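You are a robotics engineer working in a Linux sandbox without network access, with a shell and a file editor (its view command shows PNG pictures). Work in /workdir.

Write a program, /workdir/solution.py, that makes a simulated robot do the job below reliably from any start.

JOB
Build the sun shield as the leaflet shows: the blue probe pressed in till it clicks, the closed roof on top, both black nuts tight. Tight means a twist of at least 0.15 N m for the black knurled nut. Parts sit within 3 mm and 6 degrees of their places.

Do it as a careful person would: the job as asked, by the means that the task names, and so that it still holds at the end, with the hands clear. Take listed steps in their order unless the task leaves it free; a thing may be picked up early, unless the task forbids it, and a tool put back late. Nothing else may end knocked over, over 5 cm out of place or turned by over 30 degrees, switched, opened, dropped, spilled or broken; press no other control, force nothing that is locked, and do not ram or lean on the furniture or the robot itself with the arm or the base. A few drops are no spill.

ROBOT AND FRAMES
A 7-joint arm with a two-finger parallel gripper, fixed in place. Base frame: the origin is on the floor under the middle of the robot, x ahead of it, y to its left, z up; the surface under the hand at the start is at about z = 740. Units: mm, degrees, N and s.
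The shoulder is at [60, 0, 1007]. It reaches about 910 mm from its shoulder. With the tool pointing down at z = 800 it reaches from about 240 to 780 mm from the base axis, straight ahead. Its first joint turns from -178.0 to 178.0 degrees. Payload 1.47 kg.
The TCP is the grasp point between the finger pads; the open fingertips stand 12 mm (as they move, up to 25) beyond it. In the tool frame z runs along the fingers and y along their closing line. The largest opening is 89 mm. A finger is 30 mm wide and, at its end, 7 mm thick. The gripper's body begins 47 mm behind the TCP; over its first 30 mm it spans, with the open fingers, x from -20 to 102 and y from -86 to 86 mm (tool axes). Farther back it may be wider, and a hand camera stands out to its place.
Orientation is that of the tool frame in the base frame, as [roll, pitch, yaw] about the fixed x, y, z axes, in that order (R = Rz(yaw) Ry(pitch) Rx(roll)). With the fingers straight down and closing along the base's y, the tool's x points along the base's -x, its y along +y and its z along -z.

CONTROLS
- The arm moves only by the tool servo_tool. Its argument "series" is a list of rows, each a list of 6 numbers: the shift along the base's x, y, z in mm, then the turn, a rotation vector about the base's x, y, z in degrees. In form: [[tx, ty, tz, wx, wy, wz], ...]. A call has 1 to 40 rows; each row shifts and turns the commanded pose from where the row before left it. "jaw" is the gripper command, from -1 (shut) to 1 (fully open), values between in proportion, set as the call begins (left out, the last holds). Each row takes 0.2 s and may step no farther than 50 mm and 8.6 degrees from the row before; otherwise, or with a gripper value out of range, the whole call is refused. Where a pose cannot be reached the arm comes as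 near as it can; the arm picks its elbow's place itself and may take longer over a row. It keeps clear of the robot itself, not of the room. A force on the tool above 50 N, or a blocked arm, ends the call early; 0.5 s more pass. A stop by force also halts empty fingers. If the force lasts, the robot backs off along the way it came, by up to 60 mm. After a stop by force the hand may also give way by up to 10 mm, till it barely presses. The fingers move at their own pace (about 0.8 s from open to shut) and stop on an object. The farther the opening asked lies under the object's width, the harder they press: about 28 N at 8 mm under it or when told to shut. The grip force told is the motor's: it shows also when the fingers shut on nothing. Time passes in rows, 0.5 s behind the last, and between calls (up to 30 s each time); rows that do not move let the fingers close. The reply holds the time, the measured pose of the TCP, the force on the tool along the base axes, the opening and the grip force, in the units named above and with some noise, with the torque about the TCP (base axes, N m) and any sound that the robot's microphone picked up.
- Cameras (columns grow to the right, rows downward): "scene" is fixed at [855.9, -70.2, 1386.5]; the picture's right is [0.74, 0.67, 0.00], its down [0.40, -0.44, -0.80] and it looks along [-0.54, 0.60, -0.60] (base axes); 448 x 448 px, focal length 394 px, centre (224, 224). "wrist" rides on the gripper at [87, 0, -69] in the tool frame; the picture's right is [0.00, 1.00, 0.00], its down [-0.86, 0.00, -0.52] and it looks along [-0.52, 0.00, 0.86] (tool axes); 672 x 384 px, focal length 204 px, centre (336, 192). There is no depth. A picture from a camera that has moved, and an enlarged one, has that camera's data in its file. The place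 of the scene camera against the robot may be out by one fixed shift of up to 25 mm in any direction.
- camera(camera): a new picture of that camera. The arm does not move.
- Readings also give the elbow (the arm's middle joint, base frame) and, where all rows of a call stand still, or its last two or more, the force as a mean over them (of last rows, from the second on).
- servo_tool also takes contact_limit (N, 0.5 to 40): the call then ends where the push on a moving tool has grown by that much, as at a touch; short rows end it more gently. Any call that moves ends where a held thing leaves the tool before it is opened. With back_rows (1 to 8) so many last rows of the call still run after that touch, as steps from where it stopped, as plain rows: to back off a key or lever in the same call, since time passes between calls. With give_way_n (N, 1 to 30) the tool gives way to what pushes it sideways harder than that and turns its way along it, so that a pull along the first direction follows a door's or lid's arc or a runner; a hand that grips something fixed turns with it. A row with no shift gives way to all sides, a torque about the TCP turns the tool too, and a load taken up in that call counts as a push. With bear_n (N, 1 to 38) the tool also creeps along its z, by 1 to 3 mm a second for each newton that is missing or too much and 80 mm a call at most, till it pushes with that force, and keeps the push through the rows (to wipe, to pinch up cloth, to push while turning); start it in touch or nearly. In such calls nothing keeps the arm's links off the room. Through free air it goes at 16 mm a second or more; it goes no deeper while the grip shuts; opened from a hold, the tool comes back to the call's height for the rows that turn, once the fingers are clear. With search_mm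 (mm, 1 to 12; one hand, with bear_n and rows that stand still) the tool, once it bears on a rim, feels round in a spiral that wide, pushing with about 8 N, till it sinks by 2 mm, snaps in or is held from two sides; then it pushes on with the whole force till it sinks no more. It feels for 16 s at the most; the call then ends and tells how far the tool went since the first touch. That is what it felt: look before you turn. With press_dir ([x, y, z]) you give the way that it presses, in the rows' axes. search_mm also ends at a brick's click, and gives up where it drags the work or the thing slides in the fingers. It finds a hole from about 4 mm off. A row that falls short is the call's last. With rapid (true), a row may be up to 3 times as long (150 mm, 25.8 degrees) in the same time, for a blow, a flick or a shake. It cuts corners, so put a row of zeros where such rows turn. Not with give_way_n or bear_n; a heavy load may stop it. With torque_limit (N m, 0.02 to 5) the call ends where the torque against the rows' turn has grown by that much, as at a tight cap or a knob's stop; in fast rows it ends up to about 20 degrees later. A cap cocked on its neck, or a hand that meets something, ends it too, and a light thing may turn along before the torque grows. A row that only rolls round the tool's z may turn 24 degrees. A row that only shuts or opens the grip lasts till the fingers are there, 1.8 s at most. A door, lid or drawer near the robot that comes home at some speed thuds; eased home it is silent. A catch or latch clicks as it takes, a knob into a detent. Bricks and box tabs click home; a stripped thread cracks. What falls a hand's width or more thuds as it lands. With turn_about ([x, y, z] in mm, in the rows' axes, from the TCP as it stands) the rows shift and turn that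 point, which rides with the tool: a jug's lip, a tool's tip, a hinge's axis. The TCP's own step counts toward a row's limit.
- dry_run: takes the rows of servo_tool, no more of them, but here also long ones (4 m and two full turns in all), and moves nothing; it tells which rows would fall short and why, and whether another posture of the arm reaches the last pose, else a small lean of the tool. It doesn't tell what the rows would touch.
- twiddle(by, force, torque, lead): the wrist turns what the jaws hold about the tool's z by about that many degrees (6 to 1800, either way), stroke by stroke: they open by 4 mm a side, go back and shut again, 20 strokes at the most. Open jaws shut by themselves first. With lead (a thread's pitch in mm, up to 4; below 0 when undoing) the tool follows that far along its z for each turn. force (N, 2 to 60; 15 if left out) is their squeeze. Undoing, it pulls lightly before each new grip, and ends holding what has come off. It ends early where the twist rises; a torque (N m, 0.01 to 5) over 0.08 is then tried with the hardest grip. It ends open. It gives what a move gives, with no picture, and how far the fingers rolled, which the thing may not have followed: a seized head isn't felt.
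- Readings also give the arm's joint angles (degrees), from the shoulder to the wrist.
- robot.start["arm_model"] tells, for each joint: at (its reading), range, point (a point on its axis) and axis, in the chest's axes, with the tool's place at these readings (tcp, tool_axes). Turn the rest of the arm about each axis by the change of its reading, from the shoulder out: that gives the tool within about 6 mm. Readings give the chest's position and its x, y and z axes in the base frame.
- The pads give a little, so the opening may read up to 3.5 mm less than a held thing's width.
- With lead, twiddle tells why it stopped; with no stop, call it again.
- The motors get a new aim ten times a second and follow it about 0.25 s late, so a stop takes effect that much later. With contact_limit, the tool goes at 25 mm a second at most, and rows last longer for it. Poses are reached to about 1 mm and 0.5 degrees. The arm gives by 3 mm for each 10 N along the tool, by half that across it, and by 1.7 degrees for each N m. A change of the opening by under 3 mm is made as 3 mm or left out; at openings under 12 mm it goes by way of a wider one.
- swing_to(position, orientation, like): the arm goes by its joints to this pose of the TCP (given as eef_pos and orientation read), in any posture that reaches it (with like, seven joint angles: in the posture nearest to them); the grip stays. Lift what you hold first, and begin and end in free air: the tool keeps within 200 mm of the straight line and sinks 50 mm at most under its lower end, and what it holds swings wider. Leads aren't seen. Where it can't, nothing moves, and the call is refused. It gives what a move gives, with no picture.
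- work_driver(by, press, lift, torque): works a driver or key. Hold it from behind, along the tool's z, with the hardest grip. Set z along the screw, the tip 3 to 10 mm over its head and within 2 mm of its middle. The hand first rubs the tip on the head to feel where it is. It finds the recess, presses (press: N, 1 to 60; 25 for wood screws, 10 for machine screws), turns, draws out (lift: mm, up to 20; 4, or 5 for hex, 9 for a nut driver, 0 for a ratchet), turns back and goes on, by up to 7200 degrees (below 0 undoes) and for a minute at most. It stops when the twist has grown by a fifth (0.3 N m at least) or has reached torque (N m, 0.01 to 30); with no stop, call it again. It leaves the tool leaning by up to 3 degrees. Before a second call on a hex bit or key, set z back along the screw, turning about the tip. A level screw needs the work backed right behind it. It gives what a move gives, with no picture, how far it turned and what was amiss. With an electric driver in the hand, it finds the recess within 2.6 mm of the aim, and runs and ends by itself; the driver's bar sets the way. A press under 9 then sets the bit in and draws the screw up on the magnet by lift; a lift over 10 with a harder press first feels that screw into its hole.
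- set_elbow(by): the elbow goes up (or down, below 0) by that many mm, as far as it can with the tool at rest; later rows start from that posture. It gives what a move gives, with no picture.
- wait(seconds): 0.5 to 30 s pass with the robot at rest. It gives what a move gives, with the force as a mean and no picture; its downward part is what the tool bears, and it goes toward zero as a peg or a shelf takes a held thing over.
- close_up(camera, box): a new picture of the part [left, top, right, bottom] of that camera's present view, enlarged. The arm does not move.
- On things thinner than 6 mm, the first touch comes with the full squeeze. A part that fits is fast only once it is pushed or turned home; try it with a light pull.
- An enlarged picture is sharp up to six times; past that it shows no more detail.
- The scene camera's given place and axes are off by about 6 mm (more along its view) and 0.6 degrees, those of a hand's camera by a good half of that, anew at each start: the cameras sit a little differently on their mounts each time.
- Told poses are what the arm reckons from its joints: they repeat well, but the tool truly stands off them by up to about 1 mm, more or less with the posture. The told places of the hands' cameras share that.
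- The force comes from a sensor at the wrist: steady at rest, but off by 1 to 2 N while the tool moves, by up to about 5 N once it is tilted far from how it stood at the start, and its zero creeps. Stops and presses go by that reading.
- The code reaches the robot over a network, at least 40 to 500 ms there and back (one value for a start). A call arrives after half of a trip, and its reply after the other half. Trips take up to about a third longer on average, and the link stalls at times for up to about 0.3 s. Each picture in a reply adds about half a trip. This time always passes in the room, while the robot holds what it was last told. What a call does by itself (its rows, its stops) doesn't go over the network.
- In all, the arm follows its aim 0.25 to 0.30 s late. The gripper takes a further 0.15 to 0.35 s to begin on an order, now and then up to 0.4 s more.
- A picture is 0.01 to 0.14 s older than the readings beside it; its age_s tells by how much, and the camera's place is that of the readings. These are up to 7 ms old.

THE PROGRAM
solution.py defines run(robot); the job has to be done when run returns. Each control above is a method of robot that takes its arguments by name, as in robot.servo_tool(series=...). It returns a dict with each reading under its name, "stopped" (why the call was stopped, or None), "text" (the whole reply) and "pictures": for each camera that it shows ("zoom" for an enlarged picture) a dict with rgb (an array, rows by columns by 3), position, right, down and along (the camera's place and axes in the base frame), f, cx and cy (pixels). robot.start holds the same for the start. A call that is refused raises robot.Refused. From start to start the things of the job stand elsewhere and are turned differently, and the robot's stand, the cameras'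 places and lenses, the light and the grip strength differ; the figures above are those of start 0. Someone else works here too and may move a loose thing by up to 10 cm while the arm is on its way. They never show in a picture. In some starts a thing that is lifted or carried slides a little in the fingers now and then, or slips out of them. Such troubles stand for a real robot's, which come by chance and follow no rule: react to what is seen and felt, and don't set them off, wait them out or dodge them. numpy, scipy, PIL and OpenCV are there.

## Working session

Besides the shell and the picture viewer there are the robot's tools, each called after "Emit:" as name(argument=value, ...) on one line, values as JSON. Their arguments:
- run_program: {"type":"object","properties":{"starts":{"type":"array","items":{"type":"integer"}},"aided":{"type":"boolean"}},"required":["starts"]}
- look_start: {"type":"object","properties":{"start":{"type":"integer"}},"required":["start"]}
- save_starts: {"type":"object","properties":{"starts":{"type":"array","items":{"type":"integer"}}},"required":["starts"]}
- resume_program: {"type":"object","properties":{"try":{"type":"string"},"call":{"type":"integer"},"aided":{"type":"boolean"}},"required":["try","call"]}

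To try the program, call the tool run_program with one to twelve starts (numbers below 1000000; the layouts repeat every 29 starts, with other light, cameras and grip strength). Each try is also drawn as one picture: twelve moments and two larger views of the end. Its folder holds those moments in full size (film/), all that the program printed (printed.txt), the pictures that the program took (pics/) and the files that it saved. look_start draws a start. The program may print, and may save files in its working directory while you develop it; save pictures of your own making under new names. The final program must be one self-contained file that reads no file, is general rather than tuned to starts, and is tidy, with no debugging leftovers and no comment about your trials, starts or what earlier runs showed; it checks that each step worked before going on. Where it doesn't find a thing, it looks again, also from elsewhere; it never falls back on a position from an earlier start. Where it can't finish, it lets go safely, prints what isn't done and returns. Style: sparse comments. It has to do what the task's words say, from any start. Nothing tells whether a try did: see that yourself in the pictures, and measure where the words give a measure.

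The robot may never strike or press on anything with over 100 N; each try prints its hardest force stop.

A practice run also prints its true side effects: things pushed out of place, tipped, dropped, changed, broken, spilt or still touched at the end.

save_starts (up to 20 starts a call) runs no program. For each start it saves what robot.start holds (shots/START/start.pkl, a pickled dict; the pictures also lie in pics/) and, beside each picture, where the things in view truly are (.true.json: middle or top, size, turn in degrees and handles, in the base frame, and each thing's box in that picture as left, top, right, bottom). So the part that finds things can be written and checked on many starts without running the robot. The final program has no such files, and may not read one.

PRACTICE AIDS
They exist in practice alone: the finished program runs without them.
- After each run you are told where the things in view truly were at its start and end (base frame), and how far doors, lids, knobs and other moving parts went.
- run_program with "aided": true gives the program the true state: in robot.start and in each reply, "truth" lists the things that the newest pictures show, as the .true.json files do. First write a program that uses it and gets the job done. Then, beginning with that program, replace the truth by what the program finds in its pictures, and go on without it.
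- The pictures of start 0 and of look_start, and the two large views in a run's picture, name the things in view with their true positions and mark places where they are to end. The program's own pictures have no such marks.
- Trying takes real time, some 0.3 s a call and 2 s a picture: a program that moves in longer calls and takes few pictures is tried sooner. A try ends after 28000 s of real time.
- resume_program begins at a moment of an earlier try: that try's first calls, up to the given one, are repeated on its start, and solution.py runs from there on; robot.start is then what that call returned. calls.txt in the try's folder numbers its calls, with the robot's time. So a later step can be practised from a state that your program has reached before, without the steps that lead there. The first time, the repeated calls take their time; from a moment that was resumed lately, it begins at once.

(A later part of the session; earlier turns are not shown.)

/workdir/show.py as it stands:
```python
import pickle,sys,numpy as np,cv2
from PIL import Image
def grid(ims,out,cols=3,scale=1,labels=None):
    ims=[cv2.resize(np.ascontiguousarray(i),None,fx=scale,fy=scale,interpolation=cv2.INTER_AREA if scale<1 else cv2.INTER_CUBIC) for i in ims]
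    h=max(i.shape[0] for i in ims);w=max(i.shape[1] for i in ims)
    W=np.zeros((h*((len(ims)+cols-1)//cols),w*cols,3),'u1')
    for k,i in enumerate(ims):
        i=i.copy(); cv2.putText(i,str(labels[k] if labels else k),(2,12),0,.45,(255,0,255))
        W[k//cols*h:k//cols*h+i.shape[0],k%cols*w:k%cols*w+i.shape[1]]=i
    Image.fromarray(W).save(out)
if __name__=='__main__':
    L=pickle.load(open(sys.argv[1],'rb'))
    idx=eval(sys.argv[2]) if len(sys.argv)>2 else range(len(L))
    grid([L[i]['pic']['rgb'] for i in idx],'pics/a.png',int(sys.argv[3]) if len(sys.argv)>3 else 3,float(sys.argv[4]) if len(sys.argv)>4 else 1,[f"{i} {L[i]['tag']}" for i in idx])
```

```bash
cd /workdir && cat src/50_bench.py src/60_hand.py
```

```text
class Bench:
    """Moves over the bench and finds things on it."""

    def __init__(self, robot):
        self.robot = robot
        self.arm = Arm(robot)
        self.eye = Eye(robot, self.arm)
        self.level = 740.0
        self.stand = None
        self.stacked = 0
        self.ground = None

    def note(self, *a):
        print(self.arm.reply['t'], *a)

    def point(self, p, height=0.0):
        return np.array([p[0], p[1], self.level + height])

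    def side(self, p):
        return bearing(p - self.arm.points[0])

    def above(self, pose):
        """The pose lifted to the safe height, and drawn in as far as the arm's reach demands."""
        height = max(pose.p[2] - self.level, SAFE_H + 55 * (pose.R[2, 2] > -0.6))
        for pull in (0, 12, 24, 40):
            lifted = Pose(self.point(pose.p - pull * heading(self.side(pose.p)), height), pose.R)
            if self.arm.posture(lifted) is not None:
                return lifted
        return None

    def rise(self):
        arm = self.arm
        for _ in range(3):
            top = self.above(arm.aim) or Pose(self.point(arm.aim.p, SAFE_H), arm.aim.R)
            if arm.tool.p[2] > top.p[2] - 8:
                return
            if np.linalg.norm((top.p - arm.aim.p)[:2]) > 1:
                arm.go(arm.aim.shifted(25 * Z))
            arm.go(top, 25)
        if arm.tool.p[2] < self.level + SAFE_H - 30:
            raise Retry('the hand cannot rise')

    def travel(self, goal):
        """Goes to a pose by way of the safe height, and comes down with care."""
        self.rise()
        top = self.above(goal)
        if top is None:
            raise Retry('a place is out of reach')
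        self.arm.swing(top)
        if np.linalg.norm(top.p - goal.p) > 1 and not self.arm.feel(goal, 6):
            raise Retry('the hand met something on its way down')

    def clearance(self, points):
        """The least distance of some points from the stand and what has been built on it."""
        x, y, z = self.stand.inv()(points).T
        rod = np.hypot(np.abs(x) - ROD_X, y) - (NUT_R if self.stacked == 4 else 2)
        solids = [(np.hypot(x, y) - BASE_R, BASE_H + 2), (rod, ROD_H + 2 * (self.stacked == 4)),
                  (box_distance(x, y, 46, 28, 14), PLATE_H + self.stacked * SHELL_H),
                  (np.hypot(x, y) - 9, SOCKET_H + PLUG_END + CAP_END - 10)]
        return min(np.maximum(distance, z - top).min() for distance, top in solids)

    def workable(self, tool, hand):
        """Whether the hand can come down to a pose, clear of the stand and with its wrist bent."""
        if self.clearance(tool(hand)) < 6:
            return False
        hover = tool.shifted(HOVER * Z)
        postures = [self.arm.posture(tool), self.arm.posture(hover)]
        if any(angles is None or abs(angles[5]) < 15 for angles in postures):
            return False
        top = self.above(hover)
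        return top is not None and self.clearance(Pose((top.p + hover.p) / 2, tool.R)(hand)) > 6

    def look_down(self, p, distance):
        """Puts the camera over a place, or as near to that as the arm reaches."""
        for tilt in (16, 26, 36, 46):
            goal = self.eye.facing(self.point(p), attitude(self.side(p), tilt), distance, 16)
            goal.p[2] = max(goal.p[2], self.level + SAFE_H)
            if self.arm.posture(goal) is not None:
                return self.travel(goal)
        raise Retry('a viewpoint is out of reach')

    def find_stand(self):
        side = self.side(self.arm.tool.p)
        for offset in (0, -35, 35, -70, 70, 0):
            self.travel(Pose(self.point(450 * heading(side + offset), 360), attitude(side + offset, 15)))
            view = self.eye.wide()
            for guess in spot_stands(view, self.point(view.cam.p), 600):
                try:
                    if np.linalg.norm(guess.pose.p[:2]) < 800:
                        return self.calibrate(guess.pose.p)
                except Retry as trouble:
                    print(f'Looking for the stand: {trouble}.')
        raise GiveUp('the stand was not found')

    def calibrate(self, place):
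        """Finds the stand and the camera's true mounting together, from views all round."""
        arm, eye = self.arm, self.eye
        side = self.side(place)
        self.travel(eye.facing(place, attitude(side), 300, 5))
        stand = next(spot_stands(eye.close(place, 130), place, 90), None)
        if stand is None:
            raise Retry('it is not where it seemed to be')
        stand = stand.pose
        out, left = heading(side), heading(side + 90)
        over = stand(SAFE_H * Z) - 40 * out
        views, fingers = [], []
        arm.jaws(20)
        for shift, turn, tilt in ((0, 0, 0), (-90 * left, 0, 0), (-40 * left, -90, 0), (70 * out, -125, 0),
                                  (70 * out, 125, 0), (40 * left, 90, 0), (90 * left, 0, 0), (-50 * out, 0, 20)):
            self.travel(Pose(over + shift, attitude(side + turn, tilt)))
            views.append(eye.close(stand(30 * Z), 62))
            if abs(turn) >= 90:
                view = eye.close(arm.tool([12, 0, 20]), 14)
                behind = view.sample(view.classes, view.tool([[[14, y, 32] for y in range(-24, 25, 4)]]))
                if behind[..., DARK].mean() < 0.1:
                    fingers.append((view, finger_shape(arm.width)))

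        def scene(x):
            mount, pose = eye.told_mount.nudged(x[:6]), stand.nudged(np.r_[x[6:9], 0, 0, x[9]])
            return ([(v, v.tool @ mount, pose, stand_shape) for v in views]
                    + [(v, v.tool @ mount, v.tool, shape) for v, shape in fingers])

        x, match = adjust(scene, [3, 3, 5, 0.2, 0.2, 0.2, 20, 20, 20, 10], (10, 7, 4, 2, 1.2, 0.8))
        self.note('calibrate', x, match, len(fingers))
        if match < 0.55:
            raise Retry('the views of it do not agree')
        eye.mount = eye.told_mount.nudged(x[:6])
        self.stand = stand.nudged(np.r_[x[6:9], 0, 0, x[9]])
        self.level = self.stand.p[2]
        self.note('stand', self.stand.p, self.stand.yaw)

    def shell_seat(self, index):
        return self.stand.shifted((PLATE_H + index * SHELL_H) * Z)

    def view_stand(self, head):
        self.travel(self.eye.facing(self.stand.p, attitude(head, 4), 300, 4))
        return self.eye.close(self.stand(60 * Z), 62)

    def track_stand(self, head):
        """The stand is loose, so it is measured again before each part goes on."""
        view = self.view_stand(head)
        shape = covered_base_shape(PLATE_H + self.stacked * SHELL_H) if self.stacked else plate_shape
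        for _ in range(2):
            stand, match = fit_lying(view, shape, self.stand)
            if match > 0.4:
                break
            found = next(spot_stands(self.eye.wide(), self.stand.p, 200), None)
            if found is None:
                raise Retry('the stand is out of sight')
            self.stand = flat(found.pose.p, self.stand.yaw)
            view = self.view_stand(head)
        else:
            raise Retry('the stand cannot be made out')
        self.note('track', self.stand.inv()(stand.p), wrap(stand.yaw - self.stand.yaw), match)
        self.stand = flat(stand.p, self.stand.yaw if self.stacked else stand.yaw)
        if self.stacked:
            shell, match = fit_lying(view, roof_shape, self.shell_seat(self.stacked - 1))
            turn = wrap(shell.yaw - self.stand.yaw)
            self.note('   top', self.stand.inv()(shell.p), turn, match)
            if match > 0.4:
                self.stand = flat(stand.p, shell.yaw - np.clip(turn, -0.6, 0.6))
        return view

    def search(self, kind):
        """Yields loose parts of a kind, each with a map of its neighbourhood, from one viewpoint after another."""
        out, left = heading(self.side(self.stand.p)), heading(self.side(self.stand.p) + 90)
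        for shift in (0 * out, 130 * out, 220 * left, -140 * left, -110 * out, 400 * left - 100 * out):
            self.look_down(self.stand.p + shift, 420)
            view = self.eye.wide()
            self.ground = Ground(view, self.stand.p + shift, 420)
            parts = [p for p in KINDS[kind].spot(view, self.stand.p + shift, 420) if p.kind == kind]
            parts = [(np.linalg.norm((p.pose.p - self.stand.p)[:2]), p) for p in parts]
            for distance, part in sorted(parts, key=lambda entry: entry[0] + 2000 * max(0.85 - entry[1].score, 0)):
                if distance > 50 and np.linalg.norm((part.pose.p - self.arm.points[0])[:2]) < 880:
                    self.look_down(part.pose.p, 295)
                    part = self.locate(part, 0.55)
                    if part:
                        yield part, Ground(self.eye.wide(), self.point(part.pose.p), 150)

    def locate(self, part, floor):
        kind = KINDS[part.kind]
        pose, match = fit_lying(self.eye.close(part.pose(5 * Z), kind.radius + 8), kind.shape, part.pose)
        self.note('locate', part.kind, pose.p, pose.p - part.pose.p, match)
        if part.kind == 'nut':
            pose = Pose(pose.p, part.pose.R)
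        return Part(part.kind, pose, match) if match > floor else None


class Hand:
    """Picks parts up, keeps track of how they sit in the fingers, and puts them down."""

    def __init__(self, bench):
        self.bench, self.arm, self.eye = bench, bench.arm, bench.eye
        self.note = bench.note
        self.part = self.grip = self.held = None
        self.failed = []

    def holding(self):
        return self.held is not None and self.arm.width > 5

    def fetch(self, kind):
        for _ in range(3):
            part, ground = next(self.bench.search(kind), (None, None))
            if part is None:
                raise GiveUp(f'no loose {kind} was found')
            self.pick(part, self.choose_grip(part, ground))
            if self.grip.ready:
                return
            self.put_down()
        raise Retry(f'the {kind} could not be taken the right way')

    def choose_grip(self, part, ground):
        bench, options = self.bench, []
        for grip in grips(part.kind, part.pose, bench.level):
            hand = hand_points(grip.width + SPARE)
            points = grip.tool(hand)
            low = points[points[:, 2] < bench.level + 16]
            low = low[np.any(np.abs(part.pose.inv()(low)) > np.add(KINDS[part.kind].footprint, 5), axis=1)]
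            crowding = min(ground.at(ground.clutter, low).sum(), 8)
            overhang = min(ground.at(ground.inland, grip.tool([[108, 0, -66]]))[0], 60)
            awkward = abs(wrap(grip.tool.yaw - bench.side(part.pose.p)))
            tried = sum(np.linalg.norm(grip.tool.p - t.p) < 8 and np.linalg.norm(rotvec(grip.tool.R @ t.R.T)) < 20
                        for t in self.failed)
            options.append((grip.cost + 12 * crowding + overhang / 10 + awkward / 45 + 25 * tried, grip, hand))
        for cost, grip, hand in sorted(options, key=lambda option: option[0]):
            if bench.workable(grip.tool, hand):
                self.note('grip', part.kind, grip.width, grip.ready, grip.cost, round(cost, 1), grip.tool.yaw)
                return grip
        raise Retry(f'the {part.kind} lies out of reach')

    def pick(self, part, grip):
        arm, bench = self.arm, self.bench
        arm.jaws(grip.width + SPARE)
        self.failed.append(grip.tool)
        held = grip.tool.inv() @ part.pose
        bench.travel(grip.tool.shifted(HOVER * Z))
        for height in (20, 0, None):
            seen = bench.locate(part, 0.35)
            if seen is None or np.linalg.norm(seen.pose.p - part.pose.p) > 4:
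                self.failed.pop()
                raise Retry(f'the {part.kind} has moved')
            if seen.score > 0.75:
                part, grip = seen, grip._replace(tool=seen.pose @ held.inv())
            if height is not None and not arm.feel(grip.tool.shifted(height * Z), 5, 4) and arm.tool.p[2] > grip.tool.p[2] + 1.5:
                raise Retry('the fingers met something')
        self.part, self.grip, self.held = part, grip, arm.tool.inv() @ part.pose
        arm.jaws(0)
        if abs(arm.width - grip.width) > 4:
            self.release()
            raise Retry(f'the fingers missed the {part.kind}')
        arm.move(arm.aim.shifted(25 * Z), 8)
        if not self.holding():
            raise Retry(f'the {part.kind} stayed on the bench')
        self.failed.pop()

    def measure(self):
        """Sees how the part sits in the fingers now."""
        name = self.part.kind
        if not self.holding():
            raise Retry(f'the {name} slipped out')
        view = self.eye.close((self.arm.tool @ self.held)(5 * Z), KINDS[name].radius + 6)
        shape = held_probe_shape if name == 'probe' else KINDS[name].shape

        def moved(x):
            return Pose(self.held.p + x[:3], rot(x[3:]) @ self.held.R)

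        slack = [5, 0.5, 4, 0.5, 8, 0.3 if name in ('nut', 'probe') else 1]
        fits = [adjust(lambda x: [(view, view.cam, view.tool @ moved(x), shape)], slack, reaches)
                for reaches in ((3, 1.5, 0.7), (8, 4, 2, 1.2, 0.7))]
        x, match = fits[1] if fits[1][1] > fits[0][1] + 0.05 else fits[0]
        self.note('held', moved(x).p, x, match, fits[0][1], fits[1][1])
        if match < 0.4:
            raise Retry(f'the {name} sits badly in the fingers')
        if name == 'probe':
            # Seen nearly end on, its distance is too vague to trust a small change.
            ray = unit(self.held.p - self.eye.mount.p)
            x[:3] -= np.clip(x[:3] @ ray, -1.5, 1.5) * ray
        self.held = moved(x)
        self.bench.robot.log[-1]['fit'] = (name, (view.tool @ self.held).p, (view.tool @ self.held).R)
        return view

    def release(self):
        self.arm.jaws(max(self.arm.width, self.grip.width) + SPARE)
        self.held = None

    def free_places(self):
        """Yields tool poses that put the held part on bare bench, where it can be taken for assembly."""
        bench, ground, part = self.bench, self.bench.ground, self.part
        hand = hand_points(self.grip.width + SPARE)
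        radius = np.linalg.norm((ground.points - self.arm.points[0])[..., :2], axis=2)
        nearness = 2 - np.linalg.norm(ground.points - part.pose.p, axis=2) / 1000
        free = (ground.room > KINDS[part.kind].radius + 22) & (radius > 380) & (radius < 670)
        for _, place, _ in ground.peaks(nearness * free, 0, 30):
            for turn in (0, 45, -45, 90, -90, 135, -135, 180):
                carry = flat(place * [1, 1, 0], turn) @ Pose(part.pose.p * [-1, -1, 0])
                ready = (g for g in grips(part.kind, carry @ part.pose, bench.level) if g.ready)
                if (bench.workable(carry @ self.grip.tool, hand)
                        and any(bench.workable(g.tool, hand_points(g.width + SPARE)) for g in ready)):
                    yield carry @ self.grip.tool
                    break

    def put_down(self):
        for tool in islice(self.free_places(), 4):
            self.bench.travel(tool.shifted(HOVER * Z))
            self.arm.feel(tool.shifted(-2 * Z), 4, 3)
            self.note('put down', tool.p, self.arm.tool.p - tool.p)
            if not self.holding() or self.arm.tool.p[2] < tool.p[2] + 8:
                self.release()
                return self.bench.rise()
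        raise GiveUp(f'there is no room to put the {self.part.kind} down')
```

```bash
cd /workdir && cat src/70_job.py; ls src; cat ed.py devlib.py ov.py
```

```text
class Assembly:
    """The steps of the leaflet. Each first looks whether it is done, so that it can be repeated."""

    def __init__(self, robot):
        self.robot = robot
        self.bench = Bench(robot)
        self.hand = Hand(self.bench)
        self.arm, self.eye = self.bench.arm, self.bench.eye
        self.note = self.bench.note

    def along_rods(self):
        """The hand's heading along the line of the rods that is the shorter turn from its present one."""
        yaw = self.bench.stand.yaw
        return min((yaw, yaw + 180), key=lambda head: abs(wrap(head - self.arm.tool.yaw)))

    def across_rods(self):
        """The hand's heading across the line of the rods, away from the robot."""
        stand = self.bench.stand
        return min((stand.yaw + 90, stand.yaw - 90), key=lambda head: abs(wrap(head - self.bench.side(stand.p))))

    def upright(self, place, head):
        """A seat at `place` for the held round part, rolled so that the hand points towards `head`."""
        R = attitude(head) @ self.hand.held.R
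        swing = np.cross(R[:, 2], Z)
        angle = np.degrees(np.arctan2(np.linalg.norm(swing), R[2, 2]))
        return Pose(place, rot(angle * unit(swing + 1e-12)) @ R)

    def height(self):
        """The held part's height over the bench."""
        return (self.arm.tool @ self.hand.held).p[2] - self.bench.level

    def over(self, seat, height, dx=0, dy=0, turn=0):
        """The tool pose that holds the part at a height over its seat."""
        place = self.bench.point(seat.p + self.bench.stand.R @ [dx, dy, 0], height)
        return Pose(place, rot(turn * Z) @ seat.R) @ self.hand.held.inv()

    def enter(self, seat, mouth, force):
        """Feels for the held part's way into its seat, which it meets at height `mouth`."""
        arm, hand = self.arm, self.hand
        arm.tare()
        for offset in SEARCH:
            hand.measure()
            arm.settle(self.over(seat, mouth + 2.5, *offset))
            arm.press(force, 6)
            self.note('enter', offset, self.bench.stand.inv()((arm.tool @ hand.held).p), arm.force - arm.idle)
            if not hand.holding():
                raise Retry(f'the {hand.part.kind} slipped out')
            if self.height() < mouth - 2.5:
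                return
            arm.move(arm.aim.shifted(5 * Z))
        raise Retry(f'the {hand.part.kind} did not find its way in')

    def sink(self, height, limit):
        self.arm.lower(self.arm.tool.p[2] + height - self.height(), limit)
        self.note('sink', self.bench.stand.inv()((self.arm.tool @ self.hand.held).p), self.arm.force - self.arm.idle)

    def probe_gap(self):
        """How far the probe in the socket stands above its home, or None if the socket is empty."""
        bench, head = self.bench, self.across_rods()
        bench.track_stand(head)
        self.arm.jaws(89)
        bench.travel(self.eye.facing(bench.stand(PROBE_HOME * Z), attitude(head, 5), 260, 38))
        view = self.eye.close(bench.stand(55 * Z), 48)
        socket = fit_lying(view, stand_shape, bench.stand)[0].shifted(SOCKET_H * Z)

        def fitted(gap):
            probe = Pose((PROBE_HOME - SOCKET_H + gap) * Z)
            x, match = adjust(lambda x: [(view, view.cam, socket.nudged(x) @ probe, probe_shape)],
                              [0.3, 0.05, 3, 3, 5, 0.1], (5, 2.5, 1.2, 0.7))
            self.note('probe gap', gap, bench.stand.inv()(socket.p), x, match)
            self.robot.log[-1]['fit'] = ('probe', (socket.nudged(x) @ probe).p, (socket.nudged(x) @ probe).R)
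            return match, gap + x[2]

        match, gap = max(fitted(gap) for gap in (0, 4, 8))
        return gap if match > 0.5 else None

    def plug_in(self):
        arm, bench, hand = self.arm, self.bench, self.hand
        hand.fetch('probe')
        head, mouth = self.across_rods(), SOCKET_H + PLUG_END
        bench.track_stand(head)
        bench.travel(self.over(self.upright(bench.stand.p, head), mouth + 12))
        # Seeing the socket in the same picture as the probe cancels the arm's error in this posture.
        stand, match = fit_lying(hand.measure(), stand_shape, bench.stand)
        self.note('socket', bench.stand.inv()(stand.p), match)
        if match < 0.3:
            raise Retry('the stand has moved')
        self.enter(self.upright(stand.p - 0.3 * heading(head), head), mouth, 9)
        arm.press(PUSH, 12)
        self.note('pressed', stand.inv()((arm.tool @ hand.held).p), arm.clicks)
        hand.release()
        arm.move(arm.aim.shifted(-20 * heading(head) + 10 * Z), 10)

    def press_probe(self, gap):
        """Takes the standing probe by its cap, with the fingertips over its shoulder, and pushes."""
        arm, bench = self.arm, self.bench
        shoulder = bench.stand((PROBE_HOME + gap + 13) * Z)
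        arm.jaws(24)
        bench.travel(pinch(shoulder, shoulder[2], self.along_rods(), 0, 12, 0))
        arm.tare()
        arm.jaws(0)
        arm.press(PUSH, gap + 6)
        self.note('pressed', bench.stand.inv()(arm.tool([0,0,24.9])), arm.clicks)
        arm.jaws(24)

    def insert_probe(self, again):
        gap = self.probe_gap() if again else None
        if gap is None:
            self.arm.clicks = 0
            self.plug_in()
            gap = self.probe_gap()
        if gap is not None and (gap > 2 or not self.arm.clicks):
            self.press_probe(gap)
            gap = self.probe_gap()
        if gap is None or gap > 2:
            raise Retry('the probe is not home')

    def shell_on(self, kind):
        """Whether the next shell lies in its place."""
        bench = self.bench
        view = bench.track_stand(self.along_rods())
        seat = bench.shell_seat(bench.stacked)
        pose, match = fit(view, KINDS[kind].shape, seat, [2, 2, 4, 1, 1, 2])
        self.note('seated?', kind, seat.inv()(pose.p), rotvec(pose.R @ seat.R.T), match)
        self.robot.log[-1]['fit'] = (kind, pose.p, pose.R)
        return match > 0.5 and np.abs(pose.p - seat.p).max() < 3 and pose.R[2, 2] > 0.997

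    def stack(self, kind, again):
        bench, hand = self.bench, self.hand
        if not (again and self.shell_on(kind)):
            hand.fetch(kind)
            head = self.along_rods()
            bench.track_stand(head)
            seat = bench.shell_seat(bench.stacked)
            if (seat @ hand.held.inv()).R[:, 0] @ heading(head) < 0:
                seat = flat(seat.p, seat.yaw + 180)
            bench.travel(self.over(seat, ROD_H + 14))
            self.enter(seat, ROD_H, 4)
            self.sink(seat.p[2] - bench.level - 3, 5)
            hand.release()
            if not self.shell_on(kind):
                raise Retry(f'the {kind} is not in its place')
        bench.stacked += 1

    def nut_on(self, x):
        """The pose of the nut on the rod at x, or None if the rod is bare."""
        bench = self.bench
        bench.track_stand(self.across_rods())
        seat = Pose(bench.stand([x, 0, ROOF_TOP]))
        bench.travel(self.eye.facing(seat(8 * Z), attitude(self.across_rods()), 190, 35))
        return self.see_nut(seat, (2, 11))

    def see_nut(self, guess, lifts=(0,)):
        view = self.eye.close(guess(10 * Z), 24)
        pose, match = max((fit(view, nut_shape, guess.shifted(lift * Z), [0.7, 0.7, 3, 0.5, 0.5, 0.1]) for lift in lifts),
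                          key=lambda result: result[1])
        self.note('nut', self.bench.stand.inv()(pose.p), rotvec(pose.R), match)
        self.robot.log[-1]['fit'] = ('nut', pose.p, pose.R)
        return Pose(pose.p) if match > 0.5 else None

    def set_nut(self, x):
        bench, hand = self.bench, self.hand
        hand.fetch('nut')
        head = self.across_rods()
        bench.track_stand(head)
        seat = self.upright(bench.stand([x, 0, ROD_H]), head)
        bench.travel(self.over(seat, ROD_H + 14))
        self.enter(seat, ROD_H, 4)
        self.sink(ROOF_TOP, 4)
        hand.release()

    def tighten(self, nut):
        arm, bench = self.arm, self.bench
        head = self.across_rods()
        arm.jaws(24 + SPARE)
        bench.travel(pinch(nut.p, nut.p[2] + 5, head, 0, 24, 0))
        for _ in range(14):
            nut = self.see_nut(nut)
            if nut is None:
                raise Retry('the nut is out of sight')
            arm.settle(pinch(nut.p, nut.p[2] + 4, head, 0, 24, 0))
            reply = arm.read(self.robot.twiddle(by=360, torque=TORQUE, lead=PITCH))
            arm.aim = arm.tool
            if 'rose to the torque' in reply['text']:
                return
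            nut = nut.shifted(-PITCH * Z)
        raise Retry('the nut does not get tight')

    def fasten(self, x, again):
        nut = self.nut_on(x) if again else None
        if nut is None:
            self.set_nut(x)
            nut = self.nut_on(x)
        if nut is None:
            raise Retry('the nut is not on its rod')
        self.tighten(nut)
        nut = self.nut_on(x)
        if nut is None or nut.p[2] > self.bench.level + ROOF_TOP + 2:
            raise Retry('the nut is not down on the roof')

    def attempt(self, name, step):
        for count in range(ATTEMPTS):
            try:
                if self.hand.holding():
                    self.hand.put_down()
                self.hand.held = None
                return step(count > 0)
            except Retry as trouble:
                print(f'{name}: {trouble}; trying again.')
        raise GiveUp('too many attempts failed')

    def build(self):
        self.bench.find_stand()
        self.attempt('probe', self.insert_probe)
        for kind in ('ring', 'ring', 'ring', 'roof'):
            self.attempt(kind, lambda again: self.stack(kind, again))
        for x in (ROD_X, -ROD_X):
            self.attempt('nut', lambda again: self.fasten(x, again))
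10_head.py
20_view.py
30_fit.py
40_arm.py
45_grip.py
50_bench.py
60_hand.py
70_job.py
def sub(f,a,b,cnt=1):
    f='/workdir/src/'+f; s=open(f).read(); assert a in s,(f,a); open(f,'w').write(s.replace(a,b,cnt))
def between(f,a,b,new):
    f='/workdir/src/'+f; s=open(f).read(); i=s.index(a); j=s.index(b,i+1) if b else len(s); open(f,'w').write(s[:i]+new+s[j:])
import pickle,json,glob,sys
exec(''.join(open(f).read() for f in sorted(glob.glob('/workdir/src/[1-8]*.py'))))
from show import grid
np.set_printoptions(precision=2,suppress=True,linewidth=200)
def load(run): return pickle.load(open(f'/workdir/runs/{run}/log.pkl','rb'))
def mkview(l):
    tool=Eye.told(l['pic'])@Pose(*l['told']).inv()
    v=View(l['pic'],tool@Pose(*l['mount'])); v.tool=tool; return v
def overlay(v,pose,shape,im=None,col=(255,0,0),up=1):
    if im is None: im=cv2.resize(v.rgb.astype('u1'),None,fx=up,fy=up,interpolation=cv2.INTER_CUBIC)
    for e in shape(pose.inv()(v.cam.p)):
        if len(e.points):
            for q in (v.pixels(pose(e.points))+.5)*up-.5: cv2.circle(im,(int(q[0]*16),int(q[1]*16)),16,col,-1,cv2.LINE_AA,4)
    return im
from devlib import *
L=load(sys.argv[1]); idx=eval(sys.argv[2]); ims=[]
for i in idx:
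    l=L[i]; im=l['pic']['rgb']
    if 'fit' in l: k,p,R=l['fit']; im=overlay(mkview(l),Pose(p,R),KINDS[k].shape)
    ims.append(im)
grid(ims,'pics/a.png',int(sys.argv[3]) if len(sys.argv)>3 else 3,float(sys.argv[4]) if len(sys.argv)>4 else .7,[f"{i} {L[i]['tag']}" for i in idx])
```

```bash
cd /workdir && ls runs && head -c 2500 runs/019_start10/printed.txt; echo; sed -n 35,75p runs/019_start10/trace.txt | cut -c1-260
```

```text
002_start11
003_start11
004_start7
005_start7
006_start0
006_start8
007_start30
007_start31
007_start33
007_start34
007_start35
007_start36
007_start39
007_start40
008_start3
008_start8
009_start10
009_start2
010_start2
011_start2
012_start2
012_start8
013_start2
014_start2
014_start8
015_start2
016_start2
016_start8
017_start8
018_start2
018_start8
019_start10
019_start2
019_start8
27.6 calibrate [-0.32  1.56 -4.82 -0.   -0.28 -0.03 -1.31  0.48  1.01 -0.02] 0.8865110246433203 2
27.6 stand [348.41 387.26 741.01] -45.02282676238093
31.8 locate probe [450.26 257.33 748.51] [-1.16  1.07  0.  ] 1.0
31.8 grip probe 15 False 20 22.4 140.42139457221595
42.4 locate probe [450.2  258.03 748.51] [-0.05  0.7   0.  ] 1.0
44.5 locate probe [450.15 258.24 748.51] [-0.05  0.21  0.  ] 1.0
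46.5 locate probe [450.1  258.18 748.51] [-0.06 -0.07  0.  ] 1.0
61.7 put down [506.41 381.26 767.44] [ 0.09  0.44 11.26]
70.3 locate probe [510.1  380.66 748.51] [-1.31  0.4   0.  ] 1.0
70.3 grip probe 15 True 0 2.4 147.12150216506706
79.7 locate probe [509.24 381.7  748.51] [-0.86  1.04  0.  ] 0.9767441860465116
81.8 locate probe [509.31 381.62 748.51] [ 0.07 -0.08  0.  ] 0.9090909090909091
83.8 locate probe [510.12 381.2  748.51] [ 0.81 -0.41  0.  ] 0.7386363636363636
91.2 track [ 0.19 -0.12  0.  ] 0.017657097024368795 0.9642857142857143
100.8 held [ 0.7  -0.06 27.35] [ 0.09 -0.26  1.98 -0.02  2.94 -0.01] 0.8947368421052632 0.8947368421052632 0.7866666666666666
(0, 0) [-0.03  0.49 59.07] [-0.24  0.38 53.49] 8 pivot -2.9 [ 1.22  0.   25.98] 0
(0, -0.8) [-0.22 -0.71 59.44] [-0.16 -0.71 53.44] 8 pivot -0.8 [ 1.13 -0.05 25.89] 0
(0, 0.8) [ 0.45  0.96 58.93] [-0.04  1.1  57.23] 7 pivot -0.9 [ 1.   -0.12 25.79] 0
(0.8, 0) [ 0.71  0.18 59.49] [-0.15 -0.03 53.09] 8 pivot -3.0 [ 0.64 -0.04 25.48] 0
(-0.8, 0) [-0.52  0.07 59.35] [-0.3   0.06 53.01] 8 pivot -2.8 [ 0.34 -0.16 25.21] 0
(0, -1.5) [ 0.61 -0.75 59.82] [-0.45 -0.59 53.48] 7 pivot -0.8 [ 0.24 -0.19 25.13] 0
(0, 1.5) [ 0.21  1.84 59.86] [ 0.29  1.96 57.5 ] 7 pivot -0.2 [ 0.2  -0.21 25.1 ] 0
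(1.5, 0) [ 1.71  0.23 59.9 ] [ 0.1  -0.43 53.13] 8 pivot -2.1 [ 0.   -0.01 24.92] 0
(-1.5, 0) [-1.67  0.16 59.28] [-2.24  0.16 57.19] 7 pivot 0.4 [ 0.03 -0.02 24.94] 0
(0, 0) [ 0.26 -0.04 60.24] [ 0.23 -0.4  54.11] 7 pivot -2.1 [-0.17 -0.02 24.77] 0

35 44.5 servo feel<pick<fetch {'contact_limit': 5} [450.1, 258.4, 788.3] [179.9, 0.1, 140.5] F [-0.2, 0.4, -0.3] [-0.06, -0.04, 0.01] w 23.9 0.0 [  34   16   -1  129    0   34 -107] 
36    pic 18 close<locate<pick
37 46.5 servo feel<pick<fetch {'contact_limit': 5} [450.3, 258.2, 768.4] [179.9, 0.1, 140.5] F [0.0, 0.1, 0.0] [-0.01, 0.0, 0.01] w 24.3 0.0 [  34   19    0  129    0   32 -107] 
38    pic 19 close<locate<pick
39 47.8 servo hold_still<jaws<pick {'jaw': -1.0} [450.3, 258.3, 768.6] [179.9, 0.1, 140.5] F [-0.21, 0.04, 0.09] [0.04, -0.04, 0.0] w 14.8 28.0 [  34   19    0  129    0   32 -107] 
40 49.2 servo go<move<pick  [450.1, 257.9, 794.0] [179.9, 0.1, 140.5] F [-0.2, 0.0, -0.1] [-0.01, -0.03, -0.01] w 14.8 27.9 [  34   16    0  129    0   35 -107] 
41 51.4 servo go<rise<travel  [449.8, 257.2, 947.1] [179.9, 0.1, 140.5] F [0.1, 0.3, -0.2] [-0.05, 0.03, 0.0] w 14.8 28.5 [  33    1    1  120    0   60 -107] 
42 52.8 swing swing<travel<put_down  [506.3, 382.1, 945.8] [179.9, 0.1, 140.5] F [0.2, -0.2, -0.3] [0.01, 0.03, 0.01] w 14.8 28.3 [ 37  24   4  89  -2  67 -99] 
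43 58.8 servo feel<travel<put_down {'contact_limit': 6} [506.6, 381.6, 813.7] [179.9, 0.1, 140.5] F [-0.2, -0.4, -0.3] [0.06, -0.03, 0.0] w 14.8 28.1 [ 38  32   3  99  -2  49 -99] 
44 61.7 servo feel<put_down<fetch {'contact_limit': 4} [506.5, 381.7, 778.7] [179.9, 0.1, 140.5] F [-0.4, 0.0, 0.7] [-0.02, -0.06, 0.01] w 0.0 21.6 [ 38  36   3  99  -3  45 -98] ['stopped in row 13: the held thing left the tool; the commanded pose is now the m
45 63.1 servo hold_still<jaws<release {'jaw': -0.46} [506.5, 381.6, 778.7] [179.9, 0.1, 140.5] F [-0.38, -0.15, 0.35] [0.02, -0.1, 0.0] w 23.9 0.1 [ 38  36   3  99  -3  45 -98] 
46 65.2 servo go<rise<put_down  [506.6, 382.0, 946.2] [179.8, 0.1, 140.5] F [-0.4, -0.4, 0.0] [0.07, -0.06, 0.0] w 23.9 0.1 [ 36  24   5  89  -2  67 -98] 
47 68.0 swing swing<travel<look_down  [310.7, 336.0, 1064.6] [179.8, -15.8, 53.3] F [-0.9, 0.1, -0.2] [-0.01, -0.14, -0.03] w 23.9 0.1 [ 51 -24   2 129   1  59  -1] 
48    pic 20 wide<search<fetch
49 70.3 swing swing<travel<look_down  [463.4, 338.2, 945.8] [-179.9, -15.8, 40.0] F [-0.2, -0.5, 0.2] [0.06, -0.01, 0.01] w 23.9 0.0 [ 44   2  -4 124   0  39   0] 
50    pic 21 close<locate<search
51    pic 22 wide<search<fetch
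52 71.5 servo hold_still<jaws<pick {'jaw': -0.46} [463.1, 338.3, 946.3] [-180.0, -16.1, 40.1] F [-0.68, 0.35, 0.22] [-0.05, -0.09, -0.01] w 23.9 0.2 [ 44   2  -4 124   0  38   0] 
53 73.9 swing swing<travel<pick  [499.9, 387.4, 945.7] [-179.7, 28.0, 147.3] F [-1.7, -0.2, 0.4] [0.04, -0.17, 0.08] w 23.9 0.0 [ 49  21   2  97 -32  63 -81] 
54 79.7 servo feel<travel<pick {'contact_limit': 6} [500.9, 386.9, 816.2] [-179.8, 28.0, 147.1] F [-1.2, -0.4, 0.0] [0.05, -0.14, 0.08] w 23.9 0.1 [ 49  32   0 103 -38  49 -71] 
55    pic 23 close<locate<pick
56 81.8 servo feel<pick<fetch {'contact_limit': 5} [499.8, 387.9, 791.0] [-179.8, 28.0, 147.1] F [-1.2, -0.3, 0.4] [0.05, -0.13, 0.07] w 23.9 0.2 [ 49  34   0 103 -40  47 -69] 
57    pic 24 close<locate<pick
58 83.8 servo feel<pick<fetch {'contact_limit': 5} [499.7, 387.7, 771.2] [-179.8, 28.0, 147.1] F [-1.2, -0.3, -0.4] [0.01, -0.17, 0.08] w 23.9 0.1 [ 50  37   0 102 -41  45 -67] 
59    pic 25 close<locate<pick
60 85.3 servo hold_still<jaws<pick {'jaw': -1.0} [499.6, 387.5, 771.0] [-179.8, 28.0, 147.1] F [-1.18, -0.21, -0.26] [0.01, -0.17, 0.07] w 14.4 28.0 [ 50  37   0 103 -41  45 -67] 
61 86.7 servo go<move<pick  [499.9, 387.6, 795.6] [-179.8, 28.0, 147.1] F [-1.3, -0.3, -0.1] [0.05, -0.15, 0.07] w 14.4 28.1 [ 49  34   0 103 -40  47 -69] 
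62 88.5 servo go<rise<travel  [499.3, 386.8, 945.6] [-179.8, 28.0, 147.1] F [-1.2, -0.5, -0.2] [0.07, -0.16, 0.07] w 14.4 27.6 [ 48  21   4  97 -33  63 -80] 
63 91.2 swing swing<travel<view_stand  [290.4, 328.6, 960.4] [-179.9, -4.1, 45.2] F [0.2, 0.1, -0.6] [-0.02, 0.02, 0.0] w 14.4 28.0 [ 53 -16   2 135   0  56  10] 
64    pic 26 close<view_stand<track_stand
65 93.8 swing swing<travel<run  [332.2, 371.2, 1000.8] [-179.8, -62.0, 44.8] F [-2.0, 1.3, 0.6] [-0.18, -0.02, -0.31] w 14.4 28.3 [ 30 -19  34 165  21 -29  -1] 
66 100.8 servo feel<travel<run {'contact_limit': 6} [332.6, 371.3, 841.0] [-179.9, -62.0, 45.0] F [-2.7, 0.9, 1.0] [-0.18, -0.07, -0.35] w 14.4 28.2 [ 32  34  32 159  21 -75 -15] 
67    pic 27 close<measure<run
68 102.2 servo hold_still<tare<run  [332.5, 371.1, 841.1] [-179.9, -62.0, 45.0] F [-2.61, 0.87, 0.98] [-0.19, -0.05, -0.32] w 14.4 28.2 [ 32  34  32 159  21 -75 -15] 
69    pic 28 close<measure<run
70 103.2 servo go<move<settle  [331.3, 369.4, 832.3] [-179.9, -59.4, 45.0] F [-2.2, 0.8, 0.9] [-0.17, -0.05, -0.29] w 14.4 27.8 [ 32  33  32 159  22 -72 -15] 
71 104.0 servo go<move<settle  [331.7, 370.4, 832.1] [-179.9, -59.4, 45.0] F [-2.5, 0.9, 1.0] [-0.18, -0.06, -0.32] w 14.4 28.2 [ 32  33  32 159  22 -72 -15] 
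72 105.4 servo press<run<<module>  [331.3, 370.5, 830.5] [-179.9, -59.4, 45.0] F [-2.88, 0.72, 1.63] [-0.09, -0.1, -0.28] w 14.4 27.8 [ 32  33  32 158  22 -72 -15] 
73 106.8 servo press<run<<module>  [331.2, 370.2, 829.5] [-179.9, -59.6, 45.0] F [-2.92, 0.65, 4.07] [-0.16, -0.08, -0.34] w 14.4 28.2 [ 32  34  32 158  22 -72 -15] 
74 108.2 servo press<run<<module>  [331.3, 370.6, 828.5] [179.9, -59.5, 45.1] F [-3.03, 0.5, 5.84] [-0.11, -0.13, -0.32] w 14.4 27.9 [ 32  34  32 158  22 -72 -15] 
75 109.6 servo press<run<<module>  [331.1, 370.4, 827.2] [179.9, -59.5, 45.1] F [-3.22, -0.06, 7.24] [-0.1, -0.15, -0.33] w 14.4 27.6 [ 32  34  32 158  22 -73 -15] 
```

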